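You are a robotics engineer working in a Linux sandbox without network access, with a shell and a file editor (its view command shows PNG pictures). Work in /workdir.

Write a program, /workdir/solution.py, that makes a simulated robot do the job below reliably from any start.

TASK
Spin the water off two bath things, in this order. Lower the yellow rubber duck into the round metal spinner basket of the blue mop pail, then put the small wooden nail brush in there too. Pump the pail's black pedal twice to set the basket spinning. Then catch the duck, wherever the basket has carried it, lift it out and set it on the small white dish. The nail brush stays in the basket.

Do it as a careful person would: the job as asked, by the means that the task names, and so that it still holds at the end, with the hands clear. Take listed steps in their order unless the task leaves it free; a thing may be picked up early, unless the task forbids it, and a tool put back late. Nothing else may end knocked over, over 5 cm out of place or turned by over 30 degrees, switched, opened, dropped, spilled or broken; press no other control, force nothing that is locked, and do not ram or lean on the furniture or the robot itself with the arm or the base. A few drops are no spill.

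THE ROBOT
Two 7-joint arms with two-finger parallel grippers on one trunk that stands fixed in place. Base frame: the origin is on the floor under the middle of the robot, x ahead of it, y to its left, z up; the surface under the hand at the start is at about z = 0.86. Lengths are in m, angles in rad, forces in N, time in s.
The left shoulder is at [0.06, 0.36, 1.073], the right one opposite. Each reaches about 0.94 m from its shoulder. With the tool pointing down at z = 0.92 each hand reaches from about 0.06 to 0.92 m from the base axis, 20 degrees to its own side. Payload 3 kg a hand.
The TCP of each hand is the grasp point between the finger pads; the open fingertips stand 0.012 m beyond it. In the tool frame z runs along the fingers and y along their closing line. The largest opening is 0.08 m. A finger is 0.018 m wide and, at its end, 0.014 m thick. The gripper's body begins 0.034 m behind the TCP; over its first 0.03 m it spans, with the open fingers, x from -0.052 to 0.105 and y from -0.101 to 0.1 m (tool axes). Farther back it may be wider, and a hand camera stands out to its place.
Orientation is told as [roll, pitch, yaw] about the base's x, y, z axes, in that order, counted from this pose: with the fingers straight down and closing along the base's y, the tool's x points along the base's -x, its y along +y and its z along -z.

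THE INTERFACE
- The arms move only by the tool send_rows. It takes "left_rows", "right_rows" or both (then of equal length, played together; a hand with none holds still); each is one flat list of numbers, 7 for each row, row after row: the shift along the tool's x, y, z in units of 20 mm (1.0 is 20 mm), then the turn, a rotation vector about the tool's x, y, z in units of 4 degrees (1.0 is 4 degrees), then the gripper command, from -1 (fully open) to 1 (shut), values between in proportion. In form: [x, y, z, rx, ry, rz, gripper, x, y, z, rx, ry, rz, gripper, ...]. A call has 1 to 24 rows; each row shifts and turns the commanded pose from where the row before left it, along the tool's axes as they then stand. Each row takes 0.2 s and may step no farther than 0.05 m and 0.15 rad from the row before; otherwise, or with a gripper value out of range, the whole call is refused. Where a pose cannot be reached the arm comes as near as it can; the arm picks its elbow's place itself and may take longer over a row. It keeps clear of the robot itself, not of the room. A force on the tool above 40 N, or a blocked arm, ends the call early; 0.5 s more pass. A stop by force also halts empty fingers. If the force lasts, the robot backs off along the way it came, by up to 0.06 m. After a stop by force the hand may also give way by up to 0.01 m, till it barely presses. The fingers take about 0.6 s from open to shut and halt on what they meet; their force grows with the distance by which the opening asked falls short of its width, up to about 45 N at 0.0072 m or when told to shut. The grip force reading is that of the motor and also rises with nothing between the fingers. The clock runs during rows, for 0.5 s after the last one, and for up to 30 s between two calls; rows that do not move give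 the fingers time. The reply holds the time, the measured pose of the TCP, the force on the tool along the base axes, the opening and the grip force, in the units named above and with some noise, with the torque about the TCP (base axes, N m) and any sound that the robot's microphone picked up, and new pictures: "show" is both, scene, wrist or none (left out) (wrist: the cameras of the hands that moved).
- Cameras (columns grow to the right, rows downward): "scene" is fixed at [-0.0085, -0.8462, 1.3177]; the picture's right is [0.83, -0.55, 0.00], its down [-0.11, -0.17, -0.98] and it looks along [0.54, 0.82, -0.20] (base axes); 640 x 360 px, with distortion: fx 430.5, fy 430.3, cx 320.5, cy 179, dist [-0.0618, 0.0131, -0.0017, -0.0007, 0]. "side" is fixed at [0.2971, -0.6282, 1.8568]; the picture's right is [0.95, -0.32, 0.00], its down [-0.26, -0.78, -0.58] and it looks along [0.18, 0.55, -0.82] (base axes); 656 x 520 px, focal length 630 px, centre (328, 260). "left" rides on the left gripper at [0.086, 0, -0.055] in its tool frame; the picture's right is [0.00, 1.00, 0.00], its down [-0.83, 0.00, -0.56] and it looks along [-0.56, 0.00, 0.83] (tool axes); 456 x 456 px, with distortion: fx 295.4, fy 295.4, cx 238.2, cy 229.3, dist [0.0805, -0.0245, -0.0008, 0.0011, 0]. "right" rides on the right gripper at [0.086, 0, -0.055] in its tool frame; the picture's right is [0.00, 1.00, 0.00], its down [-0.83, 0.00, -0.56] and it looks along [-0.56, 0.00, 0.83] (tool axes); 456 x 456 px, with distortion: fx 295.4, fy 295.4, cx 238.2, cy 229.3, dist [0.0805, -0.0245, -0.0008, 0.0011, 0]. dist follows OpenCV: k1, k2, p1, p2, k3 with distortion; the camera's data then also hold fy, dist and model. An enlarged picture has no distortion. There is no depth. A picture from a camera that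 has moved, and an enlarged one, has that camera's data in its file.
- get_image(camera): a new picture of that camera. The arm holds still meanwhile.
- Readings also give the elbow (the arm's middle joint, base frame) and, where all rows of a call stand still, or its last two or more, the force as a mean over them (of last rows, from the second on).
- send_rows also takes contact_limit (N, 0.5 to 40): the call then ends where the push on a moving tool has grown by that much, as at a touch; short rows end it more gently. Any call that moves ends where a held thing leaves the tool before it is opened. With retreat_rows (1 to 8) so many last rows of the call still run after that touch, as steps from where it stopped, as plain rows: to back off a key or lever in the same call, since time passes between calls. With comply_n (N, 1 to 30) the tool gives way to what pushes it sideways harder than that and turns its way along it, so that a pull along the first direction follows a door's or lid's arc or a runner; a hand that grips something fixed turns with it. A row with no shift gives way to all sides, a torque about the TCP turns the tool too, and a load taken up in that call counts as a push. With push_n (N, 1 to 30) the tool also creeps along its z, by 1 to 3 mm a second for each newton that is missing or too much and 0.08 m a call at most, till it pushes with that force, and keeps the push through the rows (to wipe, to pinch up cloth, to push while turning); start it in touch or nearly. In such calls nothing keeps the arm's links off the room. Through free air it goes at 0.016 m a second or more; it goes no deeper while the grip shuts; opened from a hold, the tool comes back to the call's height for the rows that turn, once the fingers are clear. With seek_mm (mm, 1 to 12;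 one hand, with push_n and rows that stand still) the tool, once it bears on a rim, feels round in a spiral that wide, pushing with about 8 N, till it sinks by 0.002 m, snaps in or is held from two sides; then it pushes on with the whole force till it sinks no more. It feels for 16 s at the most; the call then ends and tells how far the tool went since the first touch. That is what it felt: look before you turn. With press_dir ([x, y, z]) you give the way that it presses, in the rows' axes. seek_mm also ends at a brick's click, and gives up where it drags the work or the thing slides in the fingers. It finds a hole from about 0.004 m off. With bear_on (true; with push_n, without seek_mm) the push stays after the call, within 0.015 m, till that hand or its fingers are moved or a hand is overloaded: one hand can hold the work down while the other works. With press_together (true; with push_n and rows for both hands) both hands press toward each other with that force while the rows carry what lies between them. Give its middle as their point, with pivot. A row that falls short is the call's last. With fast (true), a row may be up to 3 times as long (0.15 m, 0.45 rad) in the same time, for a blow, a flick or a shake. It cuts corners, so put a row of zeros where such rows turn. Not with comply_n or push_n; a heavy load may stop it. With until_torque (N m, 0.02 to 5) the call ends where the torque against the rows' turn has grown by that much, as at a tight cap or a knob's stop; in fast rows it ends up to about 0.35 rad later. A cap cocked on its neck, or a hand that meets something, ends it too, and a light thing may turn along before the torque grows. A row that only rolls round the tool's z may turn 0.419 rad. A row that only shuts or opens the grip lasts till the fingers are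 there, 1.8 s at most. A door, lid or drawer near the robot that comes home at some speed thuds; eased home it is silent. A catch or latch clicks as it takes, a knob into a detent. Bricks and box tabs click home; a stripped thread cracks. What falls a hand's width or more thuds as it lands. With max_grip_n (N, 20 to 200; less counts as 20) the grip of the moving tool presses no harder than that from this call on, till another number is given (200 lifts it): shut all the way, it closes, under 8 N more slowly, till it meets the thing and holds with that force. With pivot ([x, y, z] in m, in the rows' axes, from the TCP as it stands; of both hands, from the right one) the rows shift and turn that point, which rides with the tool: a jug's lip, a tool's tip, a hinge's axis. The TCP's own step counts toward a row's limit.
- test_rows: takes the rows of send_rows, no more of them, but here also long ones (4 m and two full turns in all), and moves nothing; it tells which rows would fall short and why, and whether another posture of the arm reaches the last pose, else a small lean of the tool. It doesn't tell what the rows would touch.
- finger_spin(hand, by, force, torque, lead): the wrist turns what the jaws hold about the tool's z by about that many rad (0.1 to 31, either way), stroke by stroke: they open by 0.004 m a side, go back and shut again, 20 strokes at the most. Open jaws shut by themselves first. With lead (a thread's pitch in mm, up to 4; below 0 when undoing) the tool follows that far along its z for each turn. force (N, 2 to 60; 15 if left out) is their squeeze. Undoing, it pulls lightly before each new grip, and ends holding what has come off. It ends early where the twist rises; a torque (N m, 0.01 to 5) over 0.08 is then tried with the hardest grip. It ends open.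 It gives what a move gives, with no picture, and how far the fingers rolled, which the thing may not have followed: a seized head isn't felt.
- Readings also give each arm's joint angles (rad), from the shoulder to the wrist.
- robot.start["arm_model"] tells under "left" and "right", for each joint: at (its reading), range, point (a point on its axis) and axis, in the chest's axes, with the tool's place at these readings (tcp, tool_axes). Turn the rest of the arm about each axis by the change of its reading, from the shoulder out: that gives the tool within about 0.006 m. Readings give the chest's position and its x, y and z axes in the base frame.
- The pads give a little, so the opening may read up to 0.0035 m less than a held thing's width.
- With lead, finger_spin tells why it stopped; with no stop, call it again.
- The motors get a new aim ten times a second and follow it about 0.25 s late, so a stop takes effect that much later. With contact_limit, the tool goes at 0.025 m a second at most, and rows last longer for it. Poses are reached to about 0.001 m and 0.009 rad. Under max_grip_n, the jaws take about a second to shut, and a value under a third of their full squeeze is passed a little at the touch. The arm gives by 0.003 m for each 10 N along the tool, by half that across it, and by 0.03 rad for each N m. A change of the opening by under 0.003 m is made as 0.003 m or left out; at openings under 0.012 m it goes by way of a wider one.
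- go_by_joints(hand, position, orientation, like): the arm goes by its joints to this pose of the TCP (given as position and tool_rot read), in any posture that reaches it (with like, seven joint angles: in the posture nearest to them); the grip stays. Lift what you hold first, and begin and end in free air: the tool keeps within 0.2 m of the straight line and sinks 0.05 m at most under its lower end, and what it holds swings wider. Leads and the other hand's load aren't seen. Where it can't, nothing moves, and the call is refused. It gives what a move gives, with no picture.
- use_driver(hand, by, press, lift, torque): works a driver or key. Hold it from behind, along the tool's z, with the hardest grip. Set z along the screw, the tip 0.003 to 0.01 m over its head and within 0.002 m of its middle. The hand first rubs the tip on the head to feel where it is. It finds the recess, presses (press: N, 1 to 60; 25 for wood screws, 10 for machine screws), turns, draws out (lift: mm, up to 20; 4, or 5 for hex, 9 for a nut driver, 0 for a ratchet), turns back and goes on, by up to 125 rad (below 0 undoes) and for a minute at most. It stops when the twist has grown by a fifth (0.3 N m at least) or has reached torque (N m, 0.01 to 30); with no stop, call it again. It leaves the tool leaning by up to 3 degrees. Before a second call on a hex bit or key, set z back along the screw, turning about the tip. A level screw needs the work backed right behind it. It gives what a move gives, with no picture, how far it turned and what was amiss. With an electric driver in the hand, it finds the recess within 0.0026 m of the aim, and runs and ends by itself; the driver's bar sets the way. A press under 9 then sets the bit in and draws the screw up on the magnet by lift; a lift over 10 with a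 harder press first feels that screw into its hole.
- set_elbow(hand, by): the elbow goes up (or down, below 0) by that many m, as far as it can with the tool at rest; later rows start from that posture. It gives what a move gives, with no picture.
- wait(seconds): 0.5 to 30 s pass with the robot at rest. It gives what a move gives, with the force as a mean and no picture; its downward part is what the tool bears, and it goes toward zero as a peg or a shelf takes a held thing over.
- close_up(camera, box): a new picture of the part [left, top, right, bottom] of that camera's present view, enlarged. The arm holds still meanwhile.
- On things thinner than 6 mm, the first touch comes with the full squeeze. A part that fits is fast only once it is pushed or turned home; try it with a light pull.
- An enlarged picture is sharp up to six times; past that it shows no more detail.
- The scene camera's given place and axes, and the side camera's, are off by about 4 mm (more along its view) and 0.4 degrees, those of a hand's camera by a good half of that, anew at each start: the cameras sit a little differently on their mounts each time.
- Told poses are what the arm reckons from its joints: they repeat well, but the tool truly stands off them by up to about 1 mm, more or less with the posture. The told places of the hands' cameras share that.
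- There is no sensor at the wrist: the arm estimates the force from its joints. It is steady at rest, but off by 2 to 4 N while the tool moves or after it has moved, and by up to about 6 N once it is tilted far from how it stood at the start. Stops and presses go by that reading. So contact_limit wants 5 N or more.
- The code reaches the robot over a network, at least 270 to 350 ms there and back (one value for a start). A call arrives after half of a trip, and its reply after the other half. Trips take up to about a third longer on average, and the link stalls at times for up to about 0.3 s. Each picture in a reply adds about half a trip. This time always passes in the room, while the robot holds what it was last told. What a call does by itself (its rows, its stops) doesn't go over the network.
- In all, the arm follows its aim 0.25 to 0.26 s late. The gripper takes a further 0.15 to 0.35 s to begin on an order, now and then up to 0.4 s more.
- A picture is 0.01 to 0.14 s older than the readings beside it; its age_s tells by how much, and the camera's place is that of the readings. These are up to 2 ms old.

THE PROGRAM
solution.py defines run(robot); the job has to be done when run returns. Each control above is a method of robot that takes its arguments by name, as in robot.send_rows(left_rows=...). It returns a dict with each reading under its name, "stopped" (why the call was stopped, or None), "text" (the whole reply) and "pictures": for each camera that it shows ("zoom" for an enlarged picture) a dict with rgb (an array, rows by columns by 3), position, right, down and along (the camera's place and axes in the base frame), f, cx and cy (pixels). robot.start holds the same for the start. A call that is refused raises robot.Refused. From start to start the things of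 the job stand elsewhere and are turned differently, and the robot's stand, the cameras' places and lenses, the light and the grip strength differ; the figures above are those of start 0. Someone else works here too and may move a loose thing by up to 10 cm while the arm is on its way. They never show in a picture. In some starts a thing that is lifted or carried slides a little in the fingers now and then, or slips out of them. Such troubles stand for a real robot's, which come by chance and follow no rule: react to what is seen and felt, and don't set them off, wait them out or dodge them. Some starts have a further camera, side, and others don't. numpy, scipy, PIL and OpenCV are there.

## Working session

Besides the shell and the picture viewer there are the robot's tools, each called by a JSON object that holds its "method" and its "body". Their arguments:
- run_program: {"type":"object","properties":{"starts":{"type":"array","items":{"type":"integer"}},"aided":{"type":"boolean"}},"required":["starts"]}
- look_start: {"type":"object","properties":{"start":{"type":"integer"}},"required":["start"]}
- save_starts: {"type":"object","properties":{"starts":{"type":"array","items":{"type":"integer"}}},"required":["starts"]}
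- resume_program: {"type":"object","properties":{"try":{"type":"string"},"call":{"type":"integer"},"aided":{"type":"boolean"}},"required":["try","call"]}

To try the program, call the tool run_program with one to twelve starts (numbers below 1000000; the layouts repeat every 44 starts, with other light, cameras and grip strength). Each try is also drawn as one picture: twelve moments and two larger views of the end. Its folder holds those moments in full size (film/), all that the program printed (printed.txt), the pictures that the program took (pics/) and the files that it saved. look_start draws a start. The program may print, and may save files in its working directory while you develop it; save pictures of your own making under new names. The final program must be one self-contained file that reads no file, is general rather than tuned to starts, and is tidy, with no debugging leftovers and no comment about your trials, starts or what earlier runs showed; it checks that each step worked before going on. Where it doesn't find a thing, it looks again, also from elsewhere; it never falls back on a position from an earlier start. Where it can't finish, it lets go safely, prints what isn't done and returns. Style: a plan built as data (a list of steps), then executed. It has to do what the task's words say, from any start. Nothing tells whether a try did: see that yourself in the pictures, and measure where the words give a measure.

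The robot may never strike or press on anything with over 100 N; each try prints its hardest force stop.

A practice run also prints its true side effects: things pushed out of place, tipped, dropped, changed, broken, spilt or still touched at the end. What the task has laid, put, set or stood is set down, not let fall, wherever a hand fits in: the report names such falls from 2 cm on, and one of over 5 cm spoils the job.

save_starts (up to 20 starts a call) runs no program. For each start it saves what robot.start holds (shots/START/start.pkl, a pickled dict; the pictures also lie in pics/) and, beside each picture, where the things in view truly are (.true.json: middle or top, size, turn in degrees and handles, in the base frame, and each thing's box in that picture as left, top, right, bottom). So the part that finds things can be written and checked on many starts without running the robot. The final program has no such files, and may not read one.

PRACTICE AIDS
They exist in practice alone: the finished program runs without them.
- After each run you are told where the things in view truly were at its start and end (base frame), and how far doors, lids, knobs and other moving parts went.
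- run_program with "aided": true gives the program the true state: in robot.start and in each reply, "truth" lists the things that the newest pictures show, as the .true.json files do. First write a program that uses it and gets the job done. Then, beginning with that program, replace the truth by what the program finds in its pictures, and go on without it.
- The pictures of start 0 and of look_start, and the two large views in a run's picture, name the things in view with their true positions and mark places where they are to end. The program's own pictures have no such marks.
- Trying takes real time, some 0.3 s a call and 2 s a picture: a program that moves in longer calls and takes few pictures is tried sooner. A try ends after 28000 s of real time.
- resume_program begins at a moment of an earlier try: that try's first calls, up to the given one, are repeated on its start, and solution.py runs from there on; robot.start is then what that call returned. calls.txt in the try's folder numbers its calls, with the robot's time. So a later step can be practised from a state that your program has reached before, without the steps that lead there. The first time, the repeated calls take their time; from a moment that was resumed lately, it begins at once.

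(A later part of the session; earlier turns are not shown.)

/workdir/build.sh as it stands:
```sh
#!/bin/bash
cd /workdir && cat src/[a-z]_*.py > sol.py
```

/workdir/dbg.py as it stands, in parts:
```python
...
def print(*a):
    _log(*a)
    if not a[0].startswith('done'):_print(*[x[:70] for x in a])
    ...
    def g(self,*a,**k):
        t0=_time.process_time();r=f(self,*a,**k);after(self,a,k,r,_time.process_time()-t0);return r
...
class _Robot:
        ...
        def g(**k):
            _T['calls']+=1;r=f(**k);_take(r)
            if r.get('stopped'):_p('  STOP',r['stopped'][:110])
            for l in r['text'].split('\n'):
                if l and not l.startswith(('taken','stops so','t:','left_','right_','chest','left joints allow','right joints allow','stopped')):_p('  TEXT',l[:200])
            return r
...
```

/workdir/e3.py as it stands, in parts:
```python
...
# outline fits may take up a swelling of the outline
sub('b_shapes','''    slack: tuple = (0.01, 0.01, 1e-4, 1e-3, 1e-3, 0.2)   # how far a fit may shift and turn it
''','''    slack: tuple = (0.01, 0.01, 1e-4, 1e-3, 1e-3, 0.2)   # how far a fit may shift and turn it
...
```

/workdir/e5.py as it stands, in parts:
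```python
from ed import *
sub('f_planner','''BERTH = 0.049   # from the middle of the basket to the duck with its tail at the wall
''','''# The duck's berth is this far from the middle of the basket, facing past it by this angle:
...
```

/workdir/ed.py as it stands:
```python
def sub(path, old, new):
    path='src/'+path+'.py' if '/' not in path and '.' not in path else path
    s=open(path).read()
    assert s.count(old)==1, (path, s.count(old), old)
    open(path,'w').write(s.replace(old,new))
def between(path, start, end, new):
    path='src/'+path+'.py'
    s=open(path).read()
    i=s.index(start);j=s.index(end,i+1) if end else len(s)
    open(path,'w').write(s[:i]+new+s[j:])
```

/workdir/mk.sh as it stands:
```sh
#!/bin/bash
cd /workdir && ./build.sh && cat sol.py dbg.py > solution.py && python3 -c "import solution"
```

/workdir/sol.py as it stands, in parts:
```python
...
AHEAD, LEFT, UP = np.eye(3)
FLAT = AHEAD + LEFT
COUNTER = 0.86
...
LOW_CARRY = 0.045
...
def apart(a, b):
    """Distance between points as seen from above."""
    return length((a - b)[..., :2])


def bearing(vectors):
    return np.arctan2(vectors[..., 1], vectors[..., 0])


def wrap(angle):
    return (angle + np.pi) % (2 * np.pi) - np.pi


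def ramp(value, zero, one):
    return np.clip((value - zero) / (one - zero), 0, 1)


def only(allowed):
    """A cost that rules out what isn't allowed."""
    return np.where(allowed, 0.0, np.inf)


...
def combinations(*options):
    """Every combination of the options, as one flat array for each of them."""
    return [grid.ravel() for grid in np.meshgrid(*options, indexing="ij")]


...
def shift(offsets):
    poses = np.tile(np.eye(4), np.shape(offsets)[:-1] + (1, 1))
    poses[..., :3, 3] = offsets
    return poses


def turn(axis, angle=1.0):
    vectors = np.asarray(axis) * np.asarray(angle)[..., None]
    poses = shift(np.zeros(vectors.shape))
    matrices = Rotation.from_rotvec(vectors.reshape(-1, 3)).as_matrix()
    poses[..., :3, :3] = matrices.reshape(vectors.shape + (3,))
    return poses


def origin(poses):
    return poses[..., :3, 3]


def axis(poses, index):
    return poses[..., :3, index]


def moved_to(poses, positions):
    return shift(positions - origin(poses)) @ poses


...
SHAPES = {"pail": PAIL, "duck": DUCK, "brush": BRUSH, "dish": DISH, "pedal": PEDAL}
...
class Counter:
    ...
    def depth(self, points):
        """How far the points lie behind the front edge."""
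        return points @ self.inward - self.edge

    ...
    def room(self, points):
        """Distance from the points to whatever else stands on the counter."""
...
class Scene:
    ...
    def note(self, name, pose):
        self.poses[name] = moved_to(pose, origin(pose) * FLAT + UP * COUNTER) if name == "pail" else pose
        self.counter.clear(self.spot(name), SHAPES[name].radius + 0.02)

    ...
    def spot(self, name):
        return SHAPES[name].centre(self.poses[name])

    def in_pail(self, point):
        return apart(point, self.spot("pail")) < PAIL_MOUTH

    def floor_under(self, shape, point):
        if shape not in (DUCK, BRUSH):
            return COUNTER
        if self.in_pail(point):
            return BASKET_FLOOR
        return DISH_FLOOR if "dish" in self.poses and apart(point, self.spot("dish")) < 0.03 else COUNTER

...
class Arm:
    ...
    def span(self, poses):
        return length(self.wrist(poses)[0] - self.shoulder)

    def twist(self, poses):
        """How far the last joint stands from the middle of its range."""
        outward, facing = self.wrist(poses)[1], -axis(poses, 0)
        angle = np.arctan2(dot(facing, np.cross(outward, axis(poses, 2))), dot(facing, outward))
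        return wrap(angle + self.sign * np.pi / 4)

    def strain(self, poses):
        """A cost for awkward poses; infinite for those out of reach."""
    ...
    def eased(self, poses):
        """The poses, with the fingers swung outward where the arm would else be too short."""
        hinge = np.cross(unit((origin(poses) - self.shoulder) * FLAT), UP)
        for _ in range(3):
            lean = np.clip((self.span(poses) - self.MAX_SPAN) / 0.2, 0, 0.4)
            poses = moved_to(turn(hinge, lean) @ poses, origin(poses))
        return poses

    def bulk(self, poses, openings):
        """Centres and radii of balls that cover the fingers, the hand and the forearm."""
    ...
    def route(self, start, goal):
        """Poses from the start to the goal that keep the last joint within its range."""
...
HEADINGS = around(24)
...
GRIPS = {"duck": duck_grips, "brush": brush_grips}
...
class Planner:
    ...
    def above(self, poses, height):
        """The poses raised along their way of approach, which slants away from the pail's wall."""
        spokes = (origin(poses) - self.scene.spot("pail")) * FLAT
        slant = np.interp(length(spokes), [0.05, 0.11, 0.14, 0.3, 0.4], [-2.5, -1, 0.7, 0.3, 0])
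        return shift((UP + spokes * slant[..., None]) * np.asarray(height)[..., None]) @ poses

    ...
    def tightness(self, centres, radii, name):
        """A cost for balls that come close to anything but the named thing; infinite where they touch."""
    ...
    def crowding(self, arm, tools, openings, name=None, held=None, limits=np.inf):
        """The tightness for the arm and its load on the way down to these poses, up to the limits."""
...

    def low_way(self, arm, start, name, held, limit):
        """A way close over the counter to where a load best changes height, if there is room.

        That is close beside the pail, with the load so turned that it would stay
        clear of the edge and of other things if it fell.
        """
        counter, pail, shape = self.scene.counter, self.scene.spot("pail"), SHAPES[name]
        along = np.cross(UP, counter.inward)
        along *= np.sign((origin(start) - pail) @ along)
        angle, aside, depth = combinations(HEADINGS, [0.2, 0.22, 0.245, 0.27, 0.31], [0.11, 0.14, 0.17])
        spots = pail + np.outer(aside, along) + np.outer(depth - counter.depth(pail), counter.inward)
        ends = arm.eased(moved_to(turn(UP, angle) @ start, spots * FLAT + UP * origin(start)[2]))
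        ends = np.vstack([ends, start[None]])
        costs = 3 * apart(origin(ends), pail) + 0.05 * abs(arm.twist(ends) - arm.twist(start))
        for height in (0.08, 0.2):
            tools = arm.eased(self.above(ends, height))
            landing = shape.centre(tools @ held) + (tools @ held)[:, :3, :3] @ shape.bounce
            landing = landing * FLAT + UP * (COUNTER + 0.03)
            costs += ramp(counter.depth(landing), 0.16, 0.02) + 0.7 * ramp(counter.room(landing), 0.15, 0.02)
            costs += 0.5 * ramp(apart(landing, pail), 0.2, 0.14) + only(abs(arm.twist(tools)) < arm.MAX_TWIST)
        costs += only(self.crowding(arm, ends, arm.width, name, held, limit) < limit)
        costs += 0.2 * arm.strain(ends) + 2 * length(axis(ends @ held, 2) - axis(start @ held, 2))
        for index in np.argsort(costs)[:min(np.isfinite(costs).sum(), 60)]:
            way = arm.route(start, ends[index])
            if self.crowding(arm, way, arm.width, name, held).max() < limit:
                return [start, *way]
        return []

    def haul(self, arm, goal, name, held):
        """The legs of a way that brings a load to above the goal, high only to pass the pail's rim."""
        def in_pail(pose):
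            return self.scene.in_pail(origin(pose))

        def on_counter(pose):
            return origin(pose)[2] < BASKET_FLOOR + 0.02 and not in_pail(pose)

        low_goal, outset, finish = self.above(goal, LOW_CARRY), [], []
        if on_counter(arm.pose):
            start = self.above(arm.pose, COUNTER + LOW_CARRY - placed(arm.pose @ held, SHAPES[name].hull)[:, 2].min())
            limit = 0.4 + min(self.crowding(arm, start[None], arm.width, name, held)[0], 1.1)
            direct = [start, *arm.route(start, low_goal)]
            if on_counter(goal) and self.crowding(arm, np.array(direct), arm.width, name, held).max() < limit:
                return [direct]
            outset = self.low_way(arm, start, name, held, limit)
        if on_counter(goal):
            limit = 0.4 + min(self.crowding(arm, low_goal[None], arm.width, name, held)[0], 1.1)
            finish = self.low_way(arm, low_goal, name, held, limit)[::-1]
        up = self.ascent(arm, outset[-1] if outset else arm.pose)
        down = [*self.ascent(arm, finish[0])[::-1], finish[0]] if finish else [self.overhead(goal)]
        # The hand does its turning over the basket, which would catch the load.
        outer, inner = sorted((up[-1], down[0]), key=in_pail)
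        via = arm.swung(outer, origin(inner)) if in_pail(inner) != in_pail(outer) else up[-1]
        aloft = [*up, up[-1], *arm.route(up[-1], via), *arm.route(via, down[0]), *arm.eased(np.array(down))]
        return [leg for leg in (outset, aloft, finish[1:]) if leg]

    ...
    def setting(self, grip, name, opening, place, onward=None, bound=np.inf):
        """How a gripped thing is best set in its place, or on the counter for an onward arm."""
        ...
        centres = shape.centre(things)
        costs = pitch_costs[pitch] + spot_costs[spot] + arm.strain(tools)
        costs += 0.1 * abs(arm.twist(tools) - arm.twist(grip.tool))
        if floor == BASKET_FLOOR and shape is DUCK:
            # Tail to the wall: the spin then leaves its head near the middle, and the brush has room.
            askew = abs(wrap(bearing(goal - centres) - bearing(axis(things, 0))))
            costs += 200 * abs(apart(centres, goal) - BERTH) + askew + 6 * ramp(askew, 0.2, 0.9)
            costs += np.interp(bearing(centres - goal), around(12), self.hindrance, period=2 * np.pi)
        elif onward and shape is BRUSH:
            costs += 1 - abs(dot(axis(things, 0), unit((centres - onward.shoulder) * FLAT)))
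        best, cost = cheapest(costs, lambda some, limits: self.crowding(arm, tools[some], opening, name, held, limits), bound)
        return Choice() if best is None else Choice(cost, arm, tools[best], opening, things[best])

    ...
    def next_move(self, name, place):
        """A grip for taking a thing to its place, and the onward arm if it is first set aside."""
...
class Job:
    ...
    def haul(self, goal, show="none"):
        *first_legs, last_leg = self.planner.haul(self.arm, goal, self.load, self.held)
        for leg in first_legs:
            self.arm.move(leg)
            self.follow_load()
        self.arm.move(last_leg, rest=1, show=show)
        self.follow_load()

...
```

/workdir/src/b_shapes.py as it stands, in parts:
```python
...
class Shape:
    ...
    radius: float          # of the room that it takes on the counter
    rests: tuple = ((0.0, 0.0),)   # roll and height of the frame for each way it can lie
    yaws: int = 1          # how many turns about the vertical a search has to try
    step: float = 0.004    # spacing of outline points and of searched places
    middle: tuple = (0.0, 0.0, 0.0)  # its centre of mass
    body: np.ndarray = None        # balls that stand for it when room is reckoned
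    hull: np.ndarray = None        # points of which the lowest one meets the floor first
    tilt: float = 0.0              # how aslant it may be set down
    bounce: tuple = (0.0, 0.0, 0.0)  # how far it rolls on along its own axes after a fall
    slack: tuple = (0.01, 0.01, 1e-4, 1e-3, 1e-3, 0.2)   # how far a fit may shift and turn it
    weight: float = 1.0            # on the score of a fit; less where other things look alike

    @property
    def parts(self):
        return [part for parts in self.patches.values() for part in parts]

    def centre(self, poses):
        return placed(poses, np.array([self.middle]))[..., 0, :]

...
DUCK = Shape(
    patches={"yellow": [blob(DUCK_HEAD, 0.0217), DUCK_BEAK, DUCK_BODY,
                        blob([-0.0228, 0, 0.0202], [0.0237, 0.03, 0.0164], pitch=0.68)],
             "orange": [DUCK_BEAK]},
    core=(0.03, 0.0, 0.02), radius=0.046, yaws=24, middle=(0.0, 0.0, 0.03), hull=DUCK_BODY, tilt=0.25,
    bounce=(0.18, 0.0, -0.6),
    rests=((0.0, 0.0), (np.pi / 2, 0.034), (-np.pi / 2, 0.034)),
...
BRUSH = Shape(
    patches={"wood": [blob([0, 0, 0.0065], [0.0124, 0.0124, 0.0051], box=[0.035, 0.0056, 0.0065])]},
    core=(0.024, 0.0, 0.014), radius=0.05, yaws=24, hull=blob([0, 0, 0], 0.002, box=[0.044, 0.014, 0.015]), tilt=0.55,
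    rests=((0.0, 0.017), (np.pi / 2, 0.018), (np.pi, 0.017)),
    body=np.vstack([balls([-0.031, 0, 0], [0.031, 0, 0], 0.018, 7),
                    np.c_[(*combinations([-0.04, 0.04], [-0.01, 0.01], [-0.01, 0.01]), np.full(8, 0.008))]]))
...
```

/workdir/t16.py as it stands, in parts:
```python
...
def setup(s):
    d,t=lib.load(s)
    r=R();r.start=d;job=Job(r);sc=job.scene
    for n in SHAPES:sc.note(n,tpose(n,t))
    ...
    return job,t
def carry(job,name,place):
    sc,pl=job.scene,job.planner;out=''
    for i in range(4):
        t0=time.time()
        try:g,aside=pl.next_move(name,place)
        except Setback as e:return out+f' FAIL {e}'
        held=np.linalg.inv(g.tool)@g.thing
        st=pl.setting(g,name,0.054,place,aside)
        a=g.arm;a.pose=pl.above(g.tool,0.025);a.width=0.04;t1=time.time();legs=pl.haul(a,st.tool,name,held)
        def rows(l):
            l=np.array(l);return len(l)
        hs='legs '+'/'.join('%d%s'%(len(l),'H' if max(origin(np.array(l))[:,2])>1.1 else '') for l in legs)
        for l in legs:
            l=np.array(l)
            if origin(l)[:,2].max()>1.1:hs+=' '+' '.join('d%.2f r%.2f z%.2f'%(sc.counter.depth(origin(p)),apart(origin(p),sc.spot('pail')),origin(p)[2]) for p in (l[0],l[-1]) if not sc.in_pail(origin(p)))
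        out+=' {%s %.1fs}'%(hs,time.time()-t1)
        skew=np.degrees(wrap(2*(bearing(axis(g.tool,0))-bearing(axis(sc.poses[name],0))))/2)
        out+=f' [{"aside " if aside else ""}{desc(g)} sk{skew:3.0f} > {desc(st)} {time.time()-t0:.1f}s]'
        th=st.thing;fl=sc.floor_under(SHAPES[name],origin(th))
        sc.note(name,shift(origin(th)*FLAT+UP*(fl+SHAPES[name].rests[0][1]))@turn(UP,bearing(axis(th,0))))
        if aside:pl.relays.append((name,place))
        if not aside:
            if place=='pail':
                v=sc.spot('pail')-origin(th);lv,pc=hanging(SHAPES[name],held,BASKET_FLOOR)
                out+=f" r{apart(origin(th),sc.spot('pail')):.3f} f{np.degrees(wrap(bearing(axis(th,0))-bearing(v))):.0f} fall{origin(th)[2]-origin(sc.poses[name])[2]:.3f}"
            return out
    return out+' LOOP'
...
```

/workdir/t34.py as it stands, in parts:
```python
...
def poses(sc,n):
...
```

```bash
cd /workdir && cat > t42.py <<'EOF'
import sys,time
from sol import *
from t16 import setup
def carry(job,name,place):
    sc,pl=job.scene,job.planner;out=''
    for i in range(4):
        try:g,aside=pl.next_move(name,place)
        except Setback as e:return out+f' FAIL {e}'
        held=g.held;st=pl.setting(g,name,0.054,place,aside)
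        a=g.arm;a.pose=pl.above(g.tool,0.025);a.width=0.04;t1=time.time();legs=pl.haul(a,st.tool,name,held);dt=time.time()-t1
        P=np.array([p for l in legs for p in l]);th=P@held
        hi=(origin(P)[:,2]>1.02)&~sc.in_pail(origin(P))
        out+=' [%s%s %s'%(a.side[0],'*' if aside else '','/'.join(str(len(l)) for l in legs))
        if hi.any():
            k=np.flatnonzero(hi);k0=k[np.argmin(origin(P)[k,2])];k1=k[np.argmax(origin(P)[k,2]+0.1*apart(origin(P)[k],sc.spot('pail')))]
            al=np.cross(UP,sc.counter.inward)
            out+=' r%.2f d%.2f'%(apart(origin(P[k0]),sc.spot('pail')),sc.counter.depth(origin(P[k0])))
            if name=='duck':out+=' face%4.0f tilt%2.0f'%(np.degrees(wrap(bearing(axis(th[k0],0))-bearing(al))),np.degrees(np.arccos(min(1,th[k1,2,2]))))
        c,r=a.bulk(P,np.full(len(P),0.04));tg=pl.tightness(c,r,name)
        out+=' sp%.2f tw%.1f tight%.1f %.1fs]'%(a.span(P).max(),abs(a.twist(P)).max(),tg.max(),dt)
        th=st.thing;fl=sc.floor_under(SHAPES[name],origin(th))
        sc.note(name,shift(origin(th)*FLAT+UP*(fl+SHAPES[name].rests[0][1]))@turn(UP,bearing(axis(th,0))))
        if aside:pl.relays.append((name,place))
        else:return out
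    return out+' LOOP'
for s in [int(x) for x in sys.argv[1:]]:
    job,t=setup(s);sc=job.scene
    o=carry(job,'duck','pail');b=carry(job,'brush','pail')
    c=shift(sc.spot('pail'));rot=c@turn(UP,s*1.7)@np.linalg.inv(c)
    for n in GRIPS:sc.poses[n]=rot@sc.poses[n]
    print(s,'IN',o,'\n   B',b,'\n   OUT',carry(job,'duck','dish'),flush=True)
EOF
export OMP_NUM_THREADS=1 OPENBLAS_NUM_THREADS=1; (python3 t42.py 0 1 2 3 4 5 6 7 > /tmp/a.txt 2>&1 &  python3 t42.py 8 9 10 17 18 19 23 25 > /tmp/b.txt 2>&1; wait); cat /tmp/a.txt /tmp/b.txt
```

```text
0 IN  [l 5/20 r0.23 d0.11 face -18 tilt 0 sp0.70 tw0.7 tight0.2 0.0s] 
   B  [r 14/41 r0.23 d0.17 sp0.70 tw2.6 tight0.0 0.0s] 
   OUT  [l 25/10 r0.23 d0.11 face -15 tilt 0 sp0.70 tw0.7 tight0.0 0.0s]
1 IN  [l 11/25 r0.23 d0.17 face   2 tilt 0 sp0.70 tw1.3 tight0.0 0.0s] 
   B  [l 8/29 r0.23 d0.14 sp0.70 tw1.9 tight0.0 0.0s] 
   OUT  [l 28/11 r0.23 d0.11 face -15 tilt 0 sp0.70 tw0.5 tight0.0 0.0s]
2 IN  [l 3/17 r0.23 d0.11 face -16 tilt 0 sp0.66 tw0.6 tight0.0 0.1s] 
   B  [r 9/38 r0.26 d0.14 sp0.69 tw1.5 tight0.0 0.1s] 
   OUT  [l 48/27 r0.23 d0.11 face -15 tilt 0 sp0.65 tw2.6 tight0.0 0.0s]
3 IN  [l 29/29 r0.23 d0.11 face -15 tilt 0 sp0.70 tw2.6 tight0.3 0.0s] 
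   B  [r 15/40 r0.23 d0.14 sp0.70 tw2.2 tight0.0 0.0s] 
   OUT  [r* 44/20 r0.25 d0.11 face  30 tilt21 sp0.70 tw2.5 tight0.0 0.1s] [l 8 sp0.60 tw0.4 tight0.0 0.0s]
4 IN  [l 20/26 r0.32 d0.11 face -17 tilt 0 sp0.70 tw1.8 tight0.0 0.1s] 
   B  [l 17/33 r0.26 d0.14 sp0.70 tw1.4 tight0.3 0.0s] 
   OUT  [l 24/8 r0.23 d0.11 face -15 tilt 0 sp0.70 tw1.3 tight0.0 0.0s]
5 IN  [l 42/54 r0.23 d0.14 face -13 tilt 0 sp0.71 tw2.5 tight0.0 0.1s] 
   B  [l 20/35 r0.23 d0.14 sp0.70 tw2.0 tight0.0 0.0s] 
   OUT  [l 38/21 r0.23 d0.11 face -15 tilt 3 sp0.70 tw2.3 tight0.0 0.1s]
6 IN  [r 4/26 r0.32 d0.11 face 175 tilt23 sp0.70 tw0.8 tight0.0 0.1s] 
   B  [r 3/23 r0.23 d0.14 sp0.70 tw2.6 tight0.0 0.0s] 
   OUT  [r 30/6 r0.28 d0.14 face 150 tilt14 sp0.70 tw1.5 tight0.0 0.0s]
7 IN  [l 5/18 r0.21 d0.11 face -20 tilt 0 sp0.64 tw0.4 tight0.0 0.1s] 
   B  [r 7/39 r0.26 d0.14 sp0.63 tw1.5 tight0.3 0.0s] 
   OUT  [l 26/10 r0.23 d0.11 face -15 tilt 0 sp0.65 tw1.1 tight0.0 0.0s]
8 IN  [l* 3 sp0.66 tw1.3 tight0.0 0.0s] [l 8/29 r0.23 d0.11 face -15 tilt 0 sp0.70 tw2.3 tight0.3 0.0s] 
   B  [l* 4 sp0.54 tw1.3 tight0.0 0.0s] [r 8/23 r0.26 d0.11 sp0.70 tw1.7 tight0.4 0.0s] 
   OUT  [l 25/10 r0.25 d0.11 face -15 tilt 0 sp0.70 tw2.0 tight0.2 0.1s]
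9 IN  [l 12/30 r0.23 d0.14 face  -7 tilt 2 sp0.70 tw2.2 tight0.0 0.0s] 
   B  [l* 7 sp0.62 tw1.6 tight0.0 0.0s] [r 3/26 r0.28 d0.14 sp0.70 tw1.6 tight0.0 0.0s] 
   OUT  [l 27/11 r0.23 d0.14 face  15 tilt 0 sp0.71 tw2.6 tight0.0 0.0s]
10 IN  [l 15/19 r0.23 d0.11 face -16 tilt 0 sp0.70 tw1.2 tight0.0 0.0s] 
   B  [r 3/20 r0.23 d0.14 sp0.63 tw0.8 tight0.4 0.0s] 
   OUT  [l 37/17 r0.23 d0.11 face -15 tilt 0 sp0.70 tw2.6 tight0.0 0.1s]
17 IN  [l 15/35 r0.23 d0.14 face  -5 tilt 0 sp0.63 tw1.3 tight0.1 0.0s] 
   B  [l 9/26 r0.23 d0.17 sp0.56 tw2.0 tight0.1 0.0s] 
   OUT  [l 24/10 r0.25 d0.17 face  -0 tilt 0 sp0.55 tw1.8 tight0.0 0.0s]
18 IN  [r 16/20 r0.28 d0.14 face -13 tilt 0 sp0.60 tw1.4 tight0.1 0.1s] 
   B  [r 10/31 r0.26 d0.14 sp0.57 tw2.2 tight0.0 0.0s] 
   OUT  [r 58/37 r0.23 d0.17 face  15 tilt 0 sp0.66 tw2.5 tight0.2 0.1s]
19 IN  [l* 3 sp0.58 tw0.6 tight0.0 0.0s] [r 14/43 r0.28 d0.17 face  30 tilt10 sp0.70 tw2.5 tight0.0 0.0s] 
   B  [l 9/29 r0.23 d0.17 sp0.70 tw2.1 tight0.7 0.0s] 
   OUT  [l 32/11 r0.23 d0.11 face -15 tilt 0 sp0.70 tw2.0 tight0.0 0.0s]
23 IN  [l* 7 sp0.67 tw0.8 tight0.0 0.0s] [l 22/36 r0.25 d0.11 face -15 tilt 3 sp0.70 tw2.5 tight0.0 0.0s] 
   B  [l* 4 sp0.61 tw0.7 tight0.0 0.0s] [l 4/19 r0.26 d0.14 sp0.71 tw2.5 tight0.0 0.0s] 
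   OUT  [l 28/12 r0.25 d0.11 face -15 tilt 0 sp0.71 tw1.8 tight0.1 0.0s]
25 IN  [r 15/22 r0.28 d0.17 face   5 tilt 0 sp0.69 tw1.4 tight0.7 0.1s] 
   B  [r 20/33 r0.26 d0.14 sp0.64 tw2.2 tight0.1 0.0s] 
   OUT  [r 32/13 r0.32 d0.11 face -30 tilt 0 sp0.66 tw2.6 tight0.0 0.0s]
```

```bash
cd /workdir && python3 - <<'EOF'
from ed import *
between('f_planner',"    def low_way(","    def haul(",'''    def hazard(self, shape, things):
        """A cost for where a thing would roll to if it fell from these poses."""
        counter, falls = self.scene.counter, origin(things)[:, 2:] - COUNTER
        ends = (shape.centre(things) + falls * (things[:, :3, :3] @ shape.bounce)) * FLAT
        costs = ramp(counter.depth(ends), 0.16, 0.02) + 0.5 * ramp(apart(ends, self.scene.spot("pail")), 0.2, 0.14)
        return costs + 0.7 * ramp(counter.room(ends + UP * (COUNTER + 0.03)), 0.15, 0.02)

    def low_way(self, arm, start, name, held, limit):
        """A way close over the counter to where a load best changes height, if there is room.

        That is close beside the pail, with the load so turned that a fall would do no harm.
        """
        counter, pail = self.scene.counter, self.scene.spot("pail")
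        along = np.cross(UP, counter.inward)
        along *= np.sign((origin(start) - pail) @ along)
        angle, aside, depth = combinations(HEADINGS, [0.2, 0.22, 0.245, 0.27, 0.31], [0.12, 0.145, 0.17])
        spots = pail + np.outer(aside, along) + np.outer(depth - counter.depth(pail), counter.inward)
        ends = moved_to(turn(UP, angle) @ start, spots * FLAT + UP * origin(start)[2])
        ends = np.vstack([arm.eased(ends), start[None]])
        costs = 3 * apart(origin(ends), pail) + 0.05 * abs(arm.twist(ends) - arm.twist(start)) + 0.2 * arm.strain(ends)
        for height in (0.0, 0.1, 0.2):
            tools = arm.eased(self.above(ends, height))
            costs += 0.7 * self.hazard(SHAPES[name], tools @ held) + only(abs(arm.twist(tools)) < arm.MAX_TWIST)
        costs += only(self.crowding(arm, ends, arm.width, name, held, limit) < limit)
        for index in np.argsort(costs)[:min(np.isfinite(costs).sum(), 60)]:
            way = arm.route(start, ends[index])
            if self.crowding(arm, way, arm.width, name, held).max() < limit:
                return [start, *way]
        return []

''')
sub('b_shapes',"bounce: tuple = (0.0, 0.0, 0.0)  # how far it rolls on along its own axes after a fall","bounce: tuple = (0.0, 0.0, 0.0)  # how far it rolls on along its own axes, per height of a fall")
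sub('b_shapes',"bounce=(0.18, 0.0, -0.6)","bounce=(0.9, 0.0, -3.0)")
sub('f_planner',"""        elif onward and shape is BRUSH:
""","""        elif shape is DUCK:
            costs += 0.5 * self.hazard(shape, shift(LOW_CARRY * UP) @ things)
        elif onward:
""")
EOF
./mk.sh; export OMP_NUM_THREADS=1 OPENBLAS_NUM_THREADS=1; (python3 t42.py 0 2 3 4 5 6 > /tmp/a.txt 2>&1 &  python3 t42.py 8 10 18 19 23 25 > /tmp/b.txt 2>&1; wait); cat /tmp/a.txt /tmp/b.txt
```

```text
0 IN  [l 7/22 r0.23 d0.15 face  -3 tilt 0 sp0.70 tw0.7 tight0.2 0.0s] 
   B  [r 14/41 r0.23 d0.17 sp0.70 tw2.6 tight0.0 0.0s] 
   OUT  [l 26/10 r0.23 d0.17 face  -0 tilt 0 sp0.70 tw0.7 tight0.0 0.0s]
2 IN  [l 3/18 r0.23 d0.15 face  -1 tilt 0 sp0.66 tw0.5 tight0.0 0.0s] 
   B  [r 7/36 r0.26 d0.15 sp0.70 tw1.5 tight0.0 0.0s] 
   OUT  [l 46/26 r0.23 d0.17 face  -0 tilt 0 sp0.65 tw2.6 tight0.0 0.0s]
3 IN  [l 27/32 r0.25 d0.15 face   0 tilt 4 sp0.70 tw2.6 tight0.0 0.0s] 
   B  [r 15/40 r0.23 d0.15 sp0.70 tw2.2 tight0.0 0.0s] 
   OUT  [r* 29/7 r0.25 d0.15 face 135 tilt29 sp0.71 tw0.6 tight0.1 0.0s] [l 8 sp0.60 tw0.2 tight0.0 0.0s]
4 IN  [l 16/29 r0.28 d0.17 face  13 tilt 5 sp0.70 tw1.8 tight0.0 0.1s] 
   B  [l 15/33 r0.26 d0.17 sp0.70 tw2.0 tight0.0 0.0s] 
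   OUT  [l 26/8 r0.23 d0.17 face  -0 tilt 0 sp0.70 tw1.3 tight0.3 0.0s]
5 IN  [l 42/54 r0.23 d0.15 face -13 tilt 0 sp0.71 tw2.5 tight0.0 0.0s] 
   B  [l 10/27 r0.26 d0.17 sp0.70 tw2.0 tight0.0 0.0s] 
   OUT  [l 39/23 r0.25 d0.12 face -15 tilt 4 sp0.70 tw2.5 tight0.0 0.0s]
6 IN  [r 5/29 r0.25 d0.15 face 145 tilt22 sp0.70 tw0.8 tight0.0 0.1s] 
   B  [r 4/25 r0.23 d0.12 sp0.70 tw2.6 tight0.1 0.0s] 
   OUT  [r 30/6 r0.28 d0.15 face 150 tilt15 sp0.70 tw1.5 tight0.1 0.0s]
8 IN  [l* 3 sp0.66 tw1.2 tight0.0 0.0s] [l 7/32 r0.25 d0.15 face   0 tilt 0 sp0.70 tw2.3 tight0.0 0.0s] 
   B  [l* 4 sp0.54 tw1.3 tight0.0 0.0s] [r 10/23 r0.26 d0.12 sp0.71 tw1.8 tight0.0 0.0s] 
   OUT  [l 27/9 r0.25 d0.15 face  -0 tilt 0 sp0.70 tw2.0 tight0.0 0.0s]
10 IN  [l 13/20 r0.23 d0.15 face  -1 tilt 0 sp0.70 tw1.2 tight0.0 0.0s] 
   B  [r 4/21 r0.23 d0.15 sp0.66 tw0.7 tight0.4 0.0s] 
   OUT  [l 39/19 r0.23 d0.17 face  -0 tilt 0 sp0.70 tw2.6 tight0.0 0.0s]
18 IN  [r 16/20 r0.28 d0.15 face -13 tilt 0 sp0.60 tw1.4 tight0.1 0.1s] 
   B  [r 12/33 r0.26 d0.15 sp0.59 tw2.4 tight0.0 0.0s] 
   OUT  [r 58/37 r0.23 d0.17 face  15 tilt 0 sp0.66 tw2.5 tight0.2 0.0s]
19 IN  [l* 13 sp0.58 tw0.7 tight0.0 0.0s] [r 25/43 r0.28 d0.17 face  30 tilt10 sp0.70 tw2.5 tight0.0 0.0s] 
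   B  [l 9/36 r0.23 d0.15 sp0.70 tw2.1 tight0.7 0.0s] 
   OUT  [l 34/10 r0.23 d0.15 face  -0 tilt 0 sp0.70 tw2.0 tight0.0 0.0s]
23 IN  [l* 7 sp0.67 tw0.8 tight0.0 0.0s] [l 22/36 r0.25 d0.12 face -15 tilt 6 sp0.70 tw2.5 tight0.0 0.0s] 
   B  [l* 4 sp0.61 tw0.7 tight0.0 0.0s] [l 4/19 r0.26 d0.15 sp0.71 tw2.5 tight0.0 0.0s] 
   OUT  [l 29/11 r0.28 d0.12 face -15 tilt 1 sp0.71 tw1.8 tight0.0 0.0s]
25 IN  [r 15/22 r0.28 d0.17 face   5 tilt 0 sp0.69 tw1.4 tight0.7 0.0s] 
   B  [r 22/35 r0.26 d0.15 sp0.65 tw2.4 tight0.0 0.0s] 
   OUT  [r 32/10 r0.32 d0.17 face 180 tilt 0 sp0.70 tw1.3 tight0.0 0.0s]
```

```bash
cd /workdir && sed -i 's/costs = 3 \* apart(origin(ends), pail) + 0.05 \*/costs = 3 * apart(origin(ends), pail) + 0.08 */' src/f_planner.py && ./mk.sh && grep -n "GRIP_FORCE = " solution.py
```

```text
1261:    GRIP_FORCE = {"duck": 20, "brush": 25}
```

{"method": "run_program", "body": {"starts": [59,60,64,66,68,70,74,75], "aided": true}}

```text
start 59: the program ran to its end; ended at 389 s after 105 calls; force stops 0; side effects: none; picture: runs/032_start59/film.png
truly, at the start (base frame, m): rubber duck middle [0.651, 0.214, 0.898], turned 102.0 degrees; mop spinner basket top [0.73, -0.1, 0.978], turned 1.0 degrees; nail brush middle [0.686, 0.093, 0.877], turned 31.0 degrees; mop pail pedal middle [0.73, -0.317, 0.956], turned to -0.0 degrees (shut 0.0, open 42.0); tablet dish middle [0.691, 0.411, 0.867], turned -72.0 degrees; mop spinner basket middle [0.73, -0.1, 1.001], turned to 1.3 degrees (shut 0.0, open 360.0)
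truly, at the end (base frame, m): rubber duck middle [0.69, 0.409, 0.902], turned 164.0 degrees; mop spinner basket top [0.73, -0.1, 0.978], turned 154.0 degrees; nail brush middle [0.663, -0.08, 0.995], turned 72.0 degrees; mop pail pedal middle [0.731, -0.317, 0.956], turned to -0.0 degrees (shut 0.0, open 42.0); tablet dish middle [0.691, 0.411, 0.867], turned -72.0 degrees
truly, parts that move: mop pail pedal turns from 0 (shut) to 42 (open) degrees: -0 at the start, -0 to 39.9 on the way, -0 at the end; mop spinner basket turns from 0 (shut) to 360 (open) degrees: 1.3 at the start, 1.3 to 3753.7 on the way, 3753.7 at the end; toothbrush button slides from 0 (shut) to 4 (open) mm: -0 at the start, -0 to -0 on the way, -0 at the end; brush washer switch slides from 0 (shut) to 14 (open) mm: 0 at the start, 0 to 0 on the way, 0 at the end; steriliser start button slides from 0 (shut) to 4 (open) mm: -0 at the start, -0 to -0 on the way, -0 at the end; mop spinner basket turns from 0 (shut) to 360 (open) degrees: 1.3 at the start, 1.3 to 1.4 on the way, 1.4 at the end; nail polish drawer slides from 0 (shut) to 370 (open) mm: 0 at the start, 0 to 0 on the way, 0 at the end; battery drawer slides from 0 (shut) to 370 (open) mm: 0 at the start, 0 to 0 on the way, 0 at the end

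start 60: the program ran to its end; ended at 367 s after 92 calls; force stops 0; side effects: none; picture: runs/032_start60/film.png
truly, at the start (base frame, m): rubber duck middle [0.459, 0.214, 0.898], turned 120.0 degrees; mop spinner basket top [0.43, -0.1, 0.978], turned 1.0 degrees; nail brush middle [0.403, 0.104, 0.877], turned 148.0 degrees; mop pail pedal middle [0.43, -0.317, 0.956], turned to -0.0 degrees (shut 0.0, open 42.0); tablet dish middle [0.477, 0.434, 0.867], turned 74.0 degrees; toothbrush button middle [0.608, 0.27, 0.945], slid to -0.0 (shut 0.0, open 0.004); mop spinner basket middle [0.43, -0.1, 1.001], turned to 1.3 degrees (shut 0.0, open 360.0); toothbrush button middle [0.608, 0.2, 0.945], slid to -0.0 (shut 0.0, open 0.004); electric toothbrush middle [0.625, 0.27, 0.966], turned -90.0 degrees; electric toothbrush middle [0.625, 0.2, 0.966], turned -90.0 degrees
truly, at the end (base frame, m): rubber duck middle [0.477, 0.433, 0.902], turned 104.0 degrees; mop spinner basket top [0.429, -0.1, 0.978], turned -66.0 degrees; nail brush middle [0.462, -0.061, 0.995], turned 46.0 degrees; mop pail pedal middle [0.431, -0.317, 0.956], turned to -0.0 degrees (shut 0.0, open 42.0); tablet dish middle [0.477, 0.434, 0.867], turned 74.0 degrees; cleaning tablet middle [0.38, 0.64, 0.863], turned -90.0 degrees; small jug middle [0.448, -0.743, 0.908], turned -150.0 degrees; cleaning tablet middle [0.38, 0.7, 0.863], turned -90.0 degrees; monday lid middle [0.415, -0.812, 0.88], turned to -0.0 degrees (shut 0.0, open 110.0); water jug middle [0.455, 0.87, 0.93], turned 180.0 degrees
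truly, parts that move: mop pail pedal turns from 0 (shut) to 42 (open) degrees: -0 at the start, -0 to 38.2 on the way, -0 at the end; toothbrush button slides from 0 (shut) to 4 (open) mm: -0 at the start, -0 to -0 on the way, -0 at the end; mop spinner basket turns from 0 (shut) to 360 (open) degrees: 1.3 at the start, 1.3 to 1398.1 on the way, 1398.1 at the end; monday lid turns from 0 (shut) to 110 (open) degrees: -0 at the start, -0 to -0 on the way, -0 at the end; tuesday lid turns from 0 (shut) to 110 (open) degrees: -0 at the start, -0 to -0 on the way, -0 at the end; brush washer switch slides from 0 (shut) to 14 (open) mm: 0 at the start, 0 to 0 on the way, 0 at the end; steriliser start button slides from 0 (shut) to 4 (open) mm: -0 at the start, -0 to -0 on the way, -0 at the end; steriliser lid turns from 0 (shut) to 100 (open) degrees: -0 at the start, -0 to -0 on the way, -0 at the end

start 64: the program ran to its end; ended at 380 s after 98 calls; force stops 0; side effects: none; picture: runs/032_start64/film.png
truly, at the start (base frame, m): rubber duck middle [0.737, 0.179, 0.898], turned 149.0 degrees; mop spinner basket top [0.68, -0.05, 0.978], turned 1.0 degrees; nail brush middle [0.614, 0.193, 0.877], turned 65.0 degrees; mop pail pedal middle [0.68, -0.267, 0.956], turned to -0.0 degrees (shut 0.0, open 42.0); tablet dish middle [0.646, 0.599, 0.867], turned -45.0 degrees; mop spinner basket middle [0.68, -0.05, 1.001], turned to 1.3 degrees (shut 0.0, open 360.0); spin mop pail middle [0.68, -0.06, 0.98], turned 0.0 degrees
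truly, at the end (base frame, m): rubber duck middle [0.649, 0.598, 0.902], turned -111.0 degrees; mop spinner basket top [0.68, -0.05, 0.978], turned 76.0 degrees; nail brush middle [0.634, -0.026, 0.995], turned 144.0 degrees; mop pail pedal middle [0.681, -0.267, 0.956], turned to -0.0 degrees (shut 0.0, open 42.0); tablet dish middle [0.646, 0.599, 0.867], turned -45.0 degrees; foot file middle [0.23, -1.004, 1.088], turned 180.0 degrees
truly, parts that move: mop pail pedal turns from 0 (shut) to 42 (open) degrees: -0 at the start, -0 to 42 on the way, -0 at the end; mop spinner basket turns from 0 (shut) to 360 (open) degrees: 1.3 at the start, 1.2 to 3676.1 on the way, 3676.1 at the end; toothbrush button slides from 0 (shut) to 4 (open) mm: -0 at the start, -0 to -0 on the way, -0 at the end; ultrasonic start button slides from 0 (shut) to 4 (open) mm: -0 at the start, -0 to -0 on the way, -0 at the end; charger contact bridge turns from 0 (shut) to 115 (open) degrees: 115 at the start, 115 to 115 on the way, 115 at the end; brush washer switch slides from 0 (shut) to 14 (open) mm: 0 at the start, 0 to 0 on the way, 0 at the end; steriliser start button slides from 0 (shut) to 4 (open) mm: -0 at the start, -0 to -0 on the way, -0 at the end; nail polish drawer slides from 0 (shut) to 370 (open) mm: 0 at the start, 0 to 0 on the way, 0 at the end

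start 66: the program ran to its end; ended at 392 s after 99 calls; force stops 0; side effects: none; picture: runs/032_start66/film.png
truly, at the start (base frame, m): rubber duck middle [0.552, 0.052, 0.898], turned 84.0 degrees; mop spinner basket top [0.48, -0.15, 0.978], turned 1.0 degrees; nail brush middle [0.378, 0.29, 0.877], turned -88.0 degrees; mop pail pedal middle [0.48, -0.367, 0.956], turned to -0.0 degrees (shut 0.0, open 42.0); tablet dish middle [0.497, 0.331, 0.867], turned -73.0 degrees; mop spinner basket middle [0.48, -0.15, 1.001], turned to 1.3 degrees (shut 0.0, open 360.0); spin mop pail middle [0.48, -0.16, 0.98], turned 0.0 degrees
truly, at the end (base frame, m): rubber duck middle [0.497, 0.331, 0.902], turned 62.0 degrees; mop spinner basket top [0.479, -0.151, 0.978], turned -95.0 degrees; nail brush middle [0.512, -0.191, 0.995], turned 146.0 degrees; mop pail pedal middle [0.481, -0.367, 0.956], turned to -0.0 degrees (shut 0.0, open 42.0); tablet dish middle [0.497, 0.331, 0.867], turned -73.0 degrees; cleaning tablet middle [0.43, 0.59, 0.863], turned -90.0 degrees; cleaning tablet middle [0.43, 0.65, 0.863], turned -90.0 degrees; small jug middle [0.498, -0.793, 0.908], turned -150.0 degrees; water jug middle [0.505, 0.82, 0.93], turned 180.0 degrees
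truly, parts that move: mop pail pedal turns from 0 (shut) to 42 (open) degrees: -0 at the start, -0 to 39.2 on the way, -0 at the end; mop spinner basket turns from 0 (shut) to 360 (open) degrees: 1.3 at the start, 0.8 to 1403.2 on the way, 1403.2 at the end; toothbrush button slides from 0 (shut) to 4 (open) mm: -0 at the start, -0 to -0 on the way, -0 at the end; steriliser start button slides from 0 (shut) to 4 (open) mm: -0 at the start, -0 to -0 on the way, -0 at the end; charger contact bridge turns from 0 (shut) to 115 (open) degrees: 115 at the start, 115 to 115 on the way, 115 at the end; nail polish drawer slides from 0 (shut) to 370 (open) mm: 0 at the start, 0 to 0 on the way, 0 at the end; battery drawer slides from 0 (shut) to 370 (open) mm: 0 at the start, 0 to 0 on the way, 0 at the end; brush washer switch slides from 0 (shut) to 14 (open) mm: 0 at the start, 0 to 0 on the way, 0 at the end

start 68: the program ran to its end; ended at 412 s after 103 calls; force stops 0; side effects: none; picture: runs/032_start68/film.png
truly, at the start (base frame, m): rubber duck middle [0.444, 0.16, 0.898], turned 109.0 degrees; mop spinner basket top [0.48, -0.15, 0.978], turned 1.0 degrees; nail brush middle [0.5, 0.065, 0.877], turned 166.0 degrees; mop pail pedal middle [0.48, -0.367, 0.956], turned to -0.0 degrees (shut 0.0, open 42.0); tablet dish middle [0.431, 0.478, 0.867], turned 3.0 degrees; mop spinner basket middle [0.48, -0.15, 1.001], turned to 1.3 degrees (shut 0.0, open 360.0); spin mop pail middle [0.48, -0.16, 0.98], turned 0.0 degrees; toothbrush button middle [0.658, 0.22, 0.945], slid to -0.0 (shut 0.0, open 0.004); toothbrush button middle [0.658, 0.15, 0.945], slid to -0.0 (shut 0.0, open 0.004); powder brush middle [0.65, -0.129,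 0.875], turned -90.0 degrees; gel polish middle [0.67, -0.29, 0.895], turned -90.0 degrees; electric toothbrush middle [0.675, 0.22, 0.966], turned -90.0 degrees; electric toothbrush middle [0.675, 0.15, 0.966], turned -90.0 degrees
truly, at the end (base frame, m): rubber duck middle [0.433, 0.479, 0.902], turned 27.0 degrees; mop spinner basket top [0.479, -0.15, 0.978], turned 140.0 degrees; nail brush middle [0.41, -0.125, 0.995], turned -112.0 degrees; mop pail pedal middle [0.481, -0.367, 0.956], turned to -0.0 degrees (shut 0.0, open 42.0); tablet dish middle [0.431, 0.478, 0.867], turned 3.0 degrees; cleaning tablet middle [0.43, 0.59, 0.863], turned -90.0 degrees; cleaning tablet middle [0.43, 0.65, 0.863], turned -90.0 degrees; small jug middle [0.498, -0.793, 0.908], turned -150.0 degrees; water jug middle [0.505, 0.82, 0.93], turned 180.0 degrees
truly, parts that move: mop pail pedal turns from 0 (shut) to 42 (open) degrees: -0 at the start, -0 to 39 on the way, -0 at the end; mop spinner basket turns from 0 (shut) to 360 (open) degrees: 1.3 at the start, -1 to 1.4 on the way, -1 at the end; toothbrush button slides from 0 (shut) to 4 (open) mm: -0 at the start, -0 to -0 on the way, -0 at the end; brush washer switch slides from 0 (shut) to 14 (open) mm: 0 at the start, 0 to 0 on the way, 0 at the end; steriliser start button slides from 0 (shut) to 4 (open) mm: -0 at the start, -0 to -0 on the way, -0 at the end; charger contact bridge turns from 0 (shut) to 115 (open) degrees: 115 at the start, 115 to 115 on the way, 115 at the end; nail polish drawer slides from 0 (shut) to 370 (open) mm: 0 at the start, 0 to 0 on the way, 0 at the end; battery drawer slides from 0 (shut) to 370 (open) mm: 0 at the start, 0 to 0 on the way, 0 at the end
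put the brush into the basket: the brush is no longer where it was; tr

start 70: the program ran to its end; ended at 403 s after 102 calls; force stops 1, the hardest at 40 N; side effects: none; picture: runs/032_start70/film.png
truly, at the start (base frame, m): rubber duck middle [0.753, 0.26, 0.898], turned 44.0 degrees; mop spinner basket top [0.68, -0.05, 0.978], turned 1.0 degrees; nail brush middle [0.59, 0.163, 0.877], turned -59.0 degrees; mop pail pedal middle [0.68, -0.267, 0.956], turned to -0.0 degrees (shut 0.0, open 42.0); tablet dish middle [0.74, 0.509, 0.867], turned 107.0 degrees; mop spinner basket middle [0.68, -0.05, 1.001], turned to 1.3 degrees (shut 0.0, open 360.0); spin mop pail middle [0.68, -0.06, 0.98], turned 0.0 degrees
truly, at the end (base frame, m): rubber duck middle [0.741, 0.508, 0.902], turned 179.0 degrees; mop spinner basket top [0.68, -0.049, 0.978], turned 167.0 degrees; nail brush middle [0.696, 0.0, 0.995], turned 84.0 degrees; mop pail pedal middle [0.68, -0.266, 0.956], turned to -0.0 degrees (shut 0.0, open 42.0); tablet dish middle [0.74, 0.509, 0.867], turned 107.0 degrees; rings box drawer middle [0.28, -0.947, 1.451], slid to 0.0 (shut 0.0, open 0.125); soaps box drawer middle [0.13, -0.947, 1.451], slid to 0.0 (shut 0.0, open 0.125); foot file middle [0.23, -1.004, 1.088], turned 180.0 degrees
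truly, parts that move: mop pail pedal turns from 0 (shut) to 42 (open) degrees: -0 at the start, -0 to 38.6 on the way, -0 at the end; mop spinner basket turns from 0 (shut) to 360 (open) degrees: 1.3 at the start, 1.1 to 3130.4 on the way, 3130.4 at the end; rings box drawer slides from 0 (shut) to 125 (open) mm: 0 at the start, 0 to 0 on the way, 0 at the end; soaps box drawer slides from 0 (shut) to 125 (open) mm: 0 at the start, 0 to 0 on the way, 0 at the end; toothbrush button slides from 0 (shut) to 4 (open) mm: -0 at the start, -0 to -0 on the way, -0 at the end; steriliser start button slides from 0 (shut) to 4 (open) mm: -0 at the start, -0 to -0 on the way, -0 at the end; steriliser lid turns from 0 (shut) to 100 (open) degrees: -0 at the start, -0 to -0 on the way, -0 at the end; nail polish drawer slides from 0 (shut) to 370 (open) mm: 0 at the start, 0 to 0 on the way, 0 at the end
put the brush into the basket: the brush is no longer where it was; tr

start 74: the program ran to its end; ended at 374 s after 99 calls; force stops 0; side effects: none; picture: runs/032_start74/film.png
truly, at the start (base frame, m): rubber duck middle [0.632, 0.266, 0.898], turned 10.0 degrees; mop spinner basket top [0.68, -0.15, 0.978], turned 1.0 degrees; nail brush middle [0.703, 0.161, 0.877], turned -140.0 degrees; mop pail pedal middle [0.68, -0.367, 0.956], turned to -0.0 degrees (shut 0.0, open 42.0); tablet dish middle [0.718, 0.43, 0.867], turned -52.0 degrees; mop spinner basket middle [0.68, -0.15, 1.001], turned to 1.3 degrees (shut 0.0, open 360.0); spin mop pail middle [0.68, -0.16, 0.98], turned 0.0 degrees
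truly, at the end (base frame, m): rubber duck middle [0.718, 0.426, 0.902], turned 107.0 degrees; mop spinner basket top [0.68, -0.15, 0.978], turned -16.0 degrees; nail brush middle [0.723, -0.176, 0.995], turned 147.0 degrees; mop pail pedal middle [0.68, -0.367, 0.956], turned to -0.0 degrees (shut 0.0, open 42.0); tablet dish middle [0.718, 0.43, 0.867], turned -52.0 degrees
truly, parts that move: mop pail pedal turns from 0 (shut) to 42 (open) degrees: -0 at the start, -0 to 41.9 on the way, -0 at the end; mop spinner basket turns from 0 (shut) to 360 (open) degrees: 1.3 at the start, 1.2 to 3584.3 on the way, 3584.3 at the end; toothbrush button slides from 0 (shut) to 4 (open) mm: -0 at the start, -0 to -0 on the way, -0 at the end; steriliser start button slides from 0 (shut) to 4 (open) mm: -0 at the start, -0 to -0 on the way, -0 at the end; nail polish drawer slides from 0 (shut) to 370 (open) mm: 0 at the start, 0 to 0 on the way, 0 at the end; battery drawer slides from 0 (shut) to 370 (open) mm: 0 at the start, 0 to 0 on the way, 0 at the end; brush washer disc turns from 0 (shut) to 360 (open) degrees: -0 at the start, -0 to -0 on the way, -0 at the end; brush washer switch slides from 0 (shut) to 14 (open) mm: 0 at the start, 0 to 0 on the way, 0 at the end

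start 75: the program ran to its end; ended at 390 s after 104 calls; force stops 0; side effects: none; picture: runs/032_start75/film.png
truly, at the start (base frame, m): rubber duck middle [0.803, 0.165, 0.898], turned -23.0 degrees; mop spinner basket top [0.73, -0.1, 0.978], turned 1.0 degrees; nail brush middle [0.673, 0.138, 0.877], turned 4.0 degrees; mop pail pedal middle [0.73, -0.317, 0.956], turned to -0.0 degrees (shut 0.0, open 42.0); tablet dish middle [0.748, 0.489, 0.867], turned 35.0 degrees; mop spinner basket middle [0.73, -0.1, 1.001], turned to 1.3 degrees (shut 0.0, open 360.0)
truly, at the end (base frame, m): rubber duck middle [0.753, 0.497, 0.902], turned 134.0 degrees; mop spinner basket top [0.73, -0.1, 0.978], turned 104.0 degrees; nail brush middle [0.792, -0.065, 0.995], turned 117.0 degrees; mop pail pedal middle [0.731, -0.317, 0.956], turned to -0.0 degrees (shut 0.0, open 42.0); tablet dish middle [0.748, 0.489, 0.867], turned 35.0 degrees
truly, parts that move: mop pail pedal turns from 0 (shut) to 42 (open) degrees: -0 at the start, -0 to 41.3 on the way, -0 at the end; mop spinner basket turns from 0 (shut) to 360 (open) degrees: 1.3 at the start, 1.3 to 3706.7 on the way, 3704.1 at the end; toothbrush button slides from 0 (shut) to 4 (open) mm: -0 at the start, -0 to -0 on the way, -0 at the end; brush washer switch slides from 0 (shut) to 14 (open) mm: 0 at the start, 0 to 0 on the way, 0 at the end; steriliser start button slides from 0 (shut) to 4 (open) mm: -0 at the start, -0 to -0 on the way, -0 at the end; ultrasonic start button slides from 0 (shut) to 4 (open) mm: -0 at the start, -0 to -0 on the way, -0 at the end; charger contact bridge turns from 0 (shut) to 115 (open) degrees: 115 at the start, 115 to 115 on the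 way, 115 at the end; nail polish drawer slides from 0 (shut) to 370 (open) mm: 0 at the start, 0 to 0 on the way, 0 at the end
```

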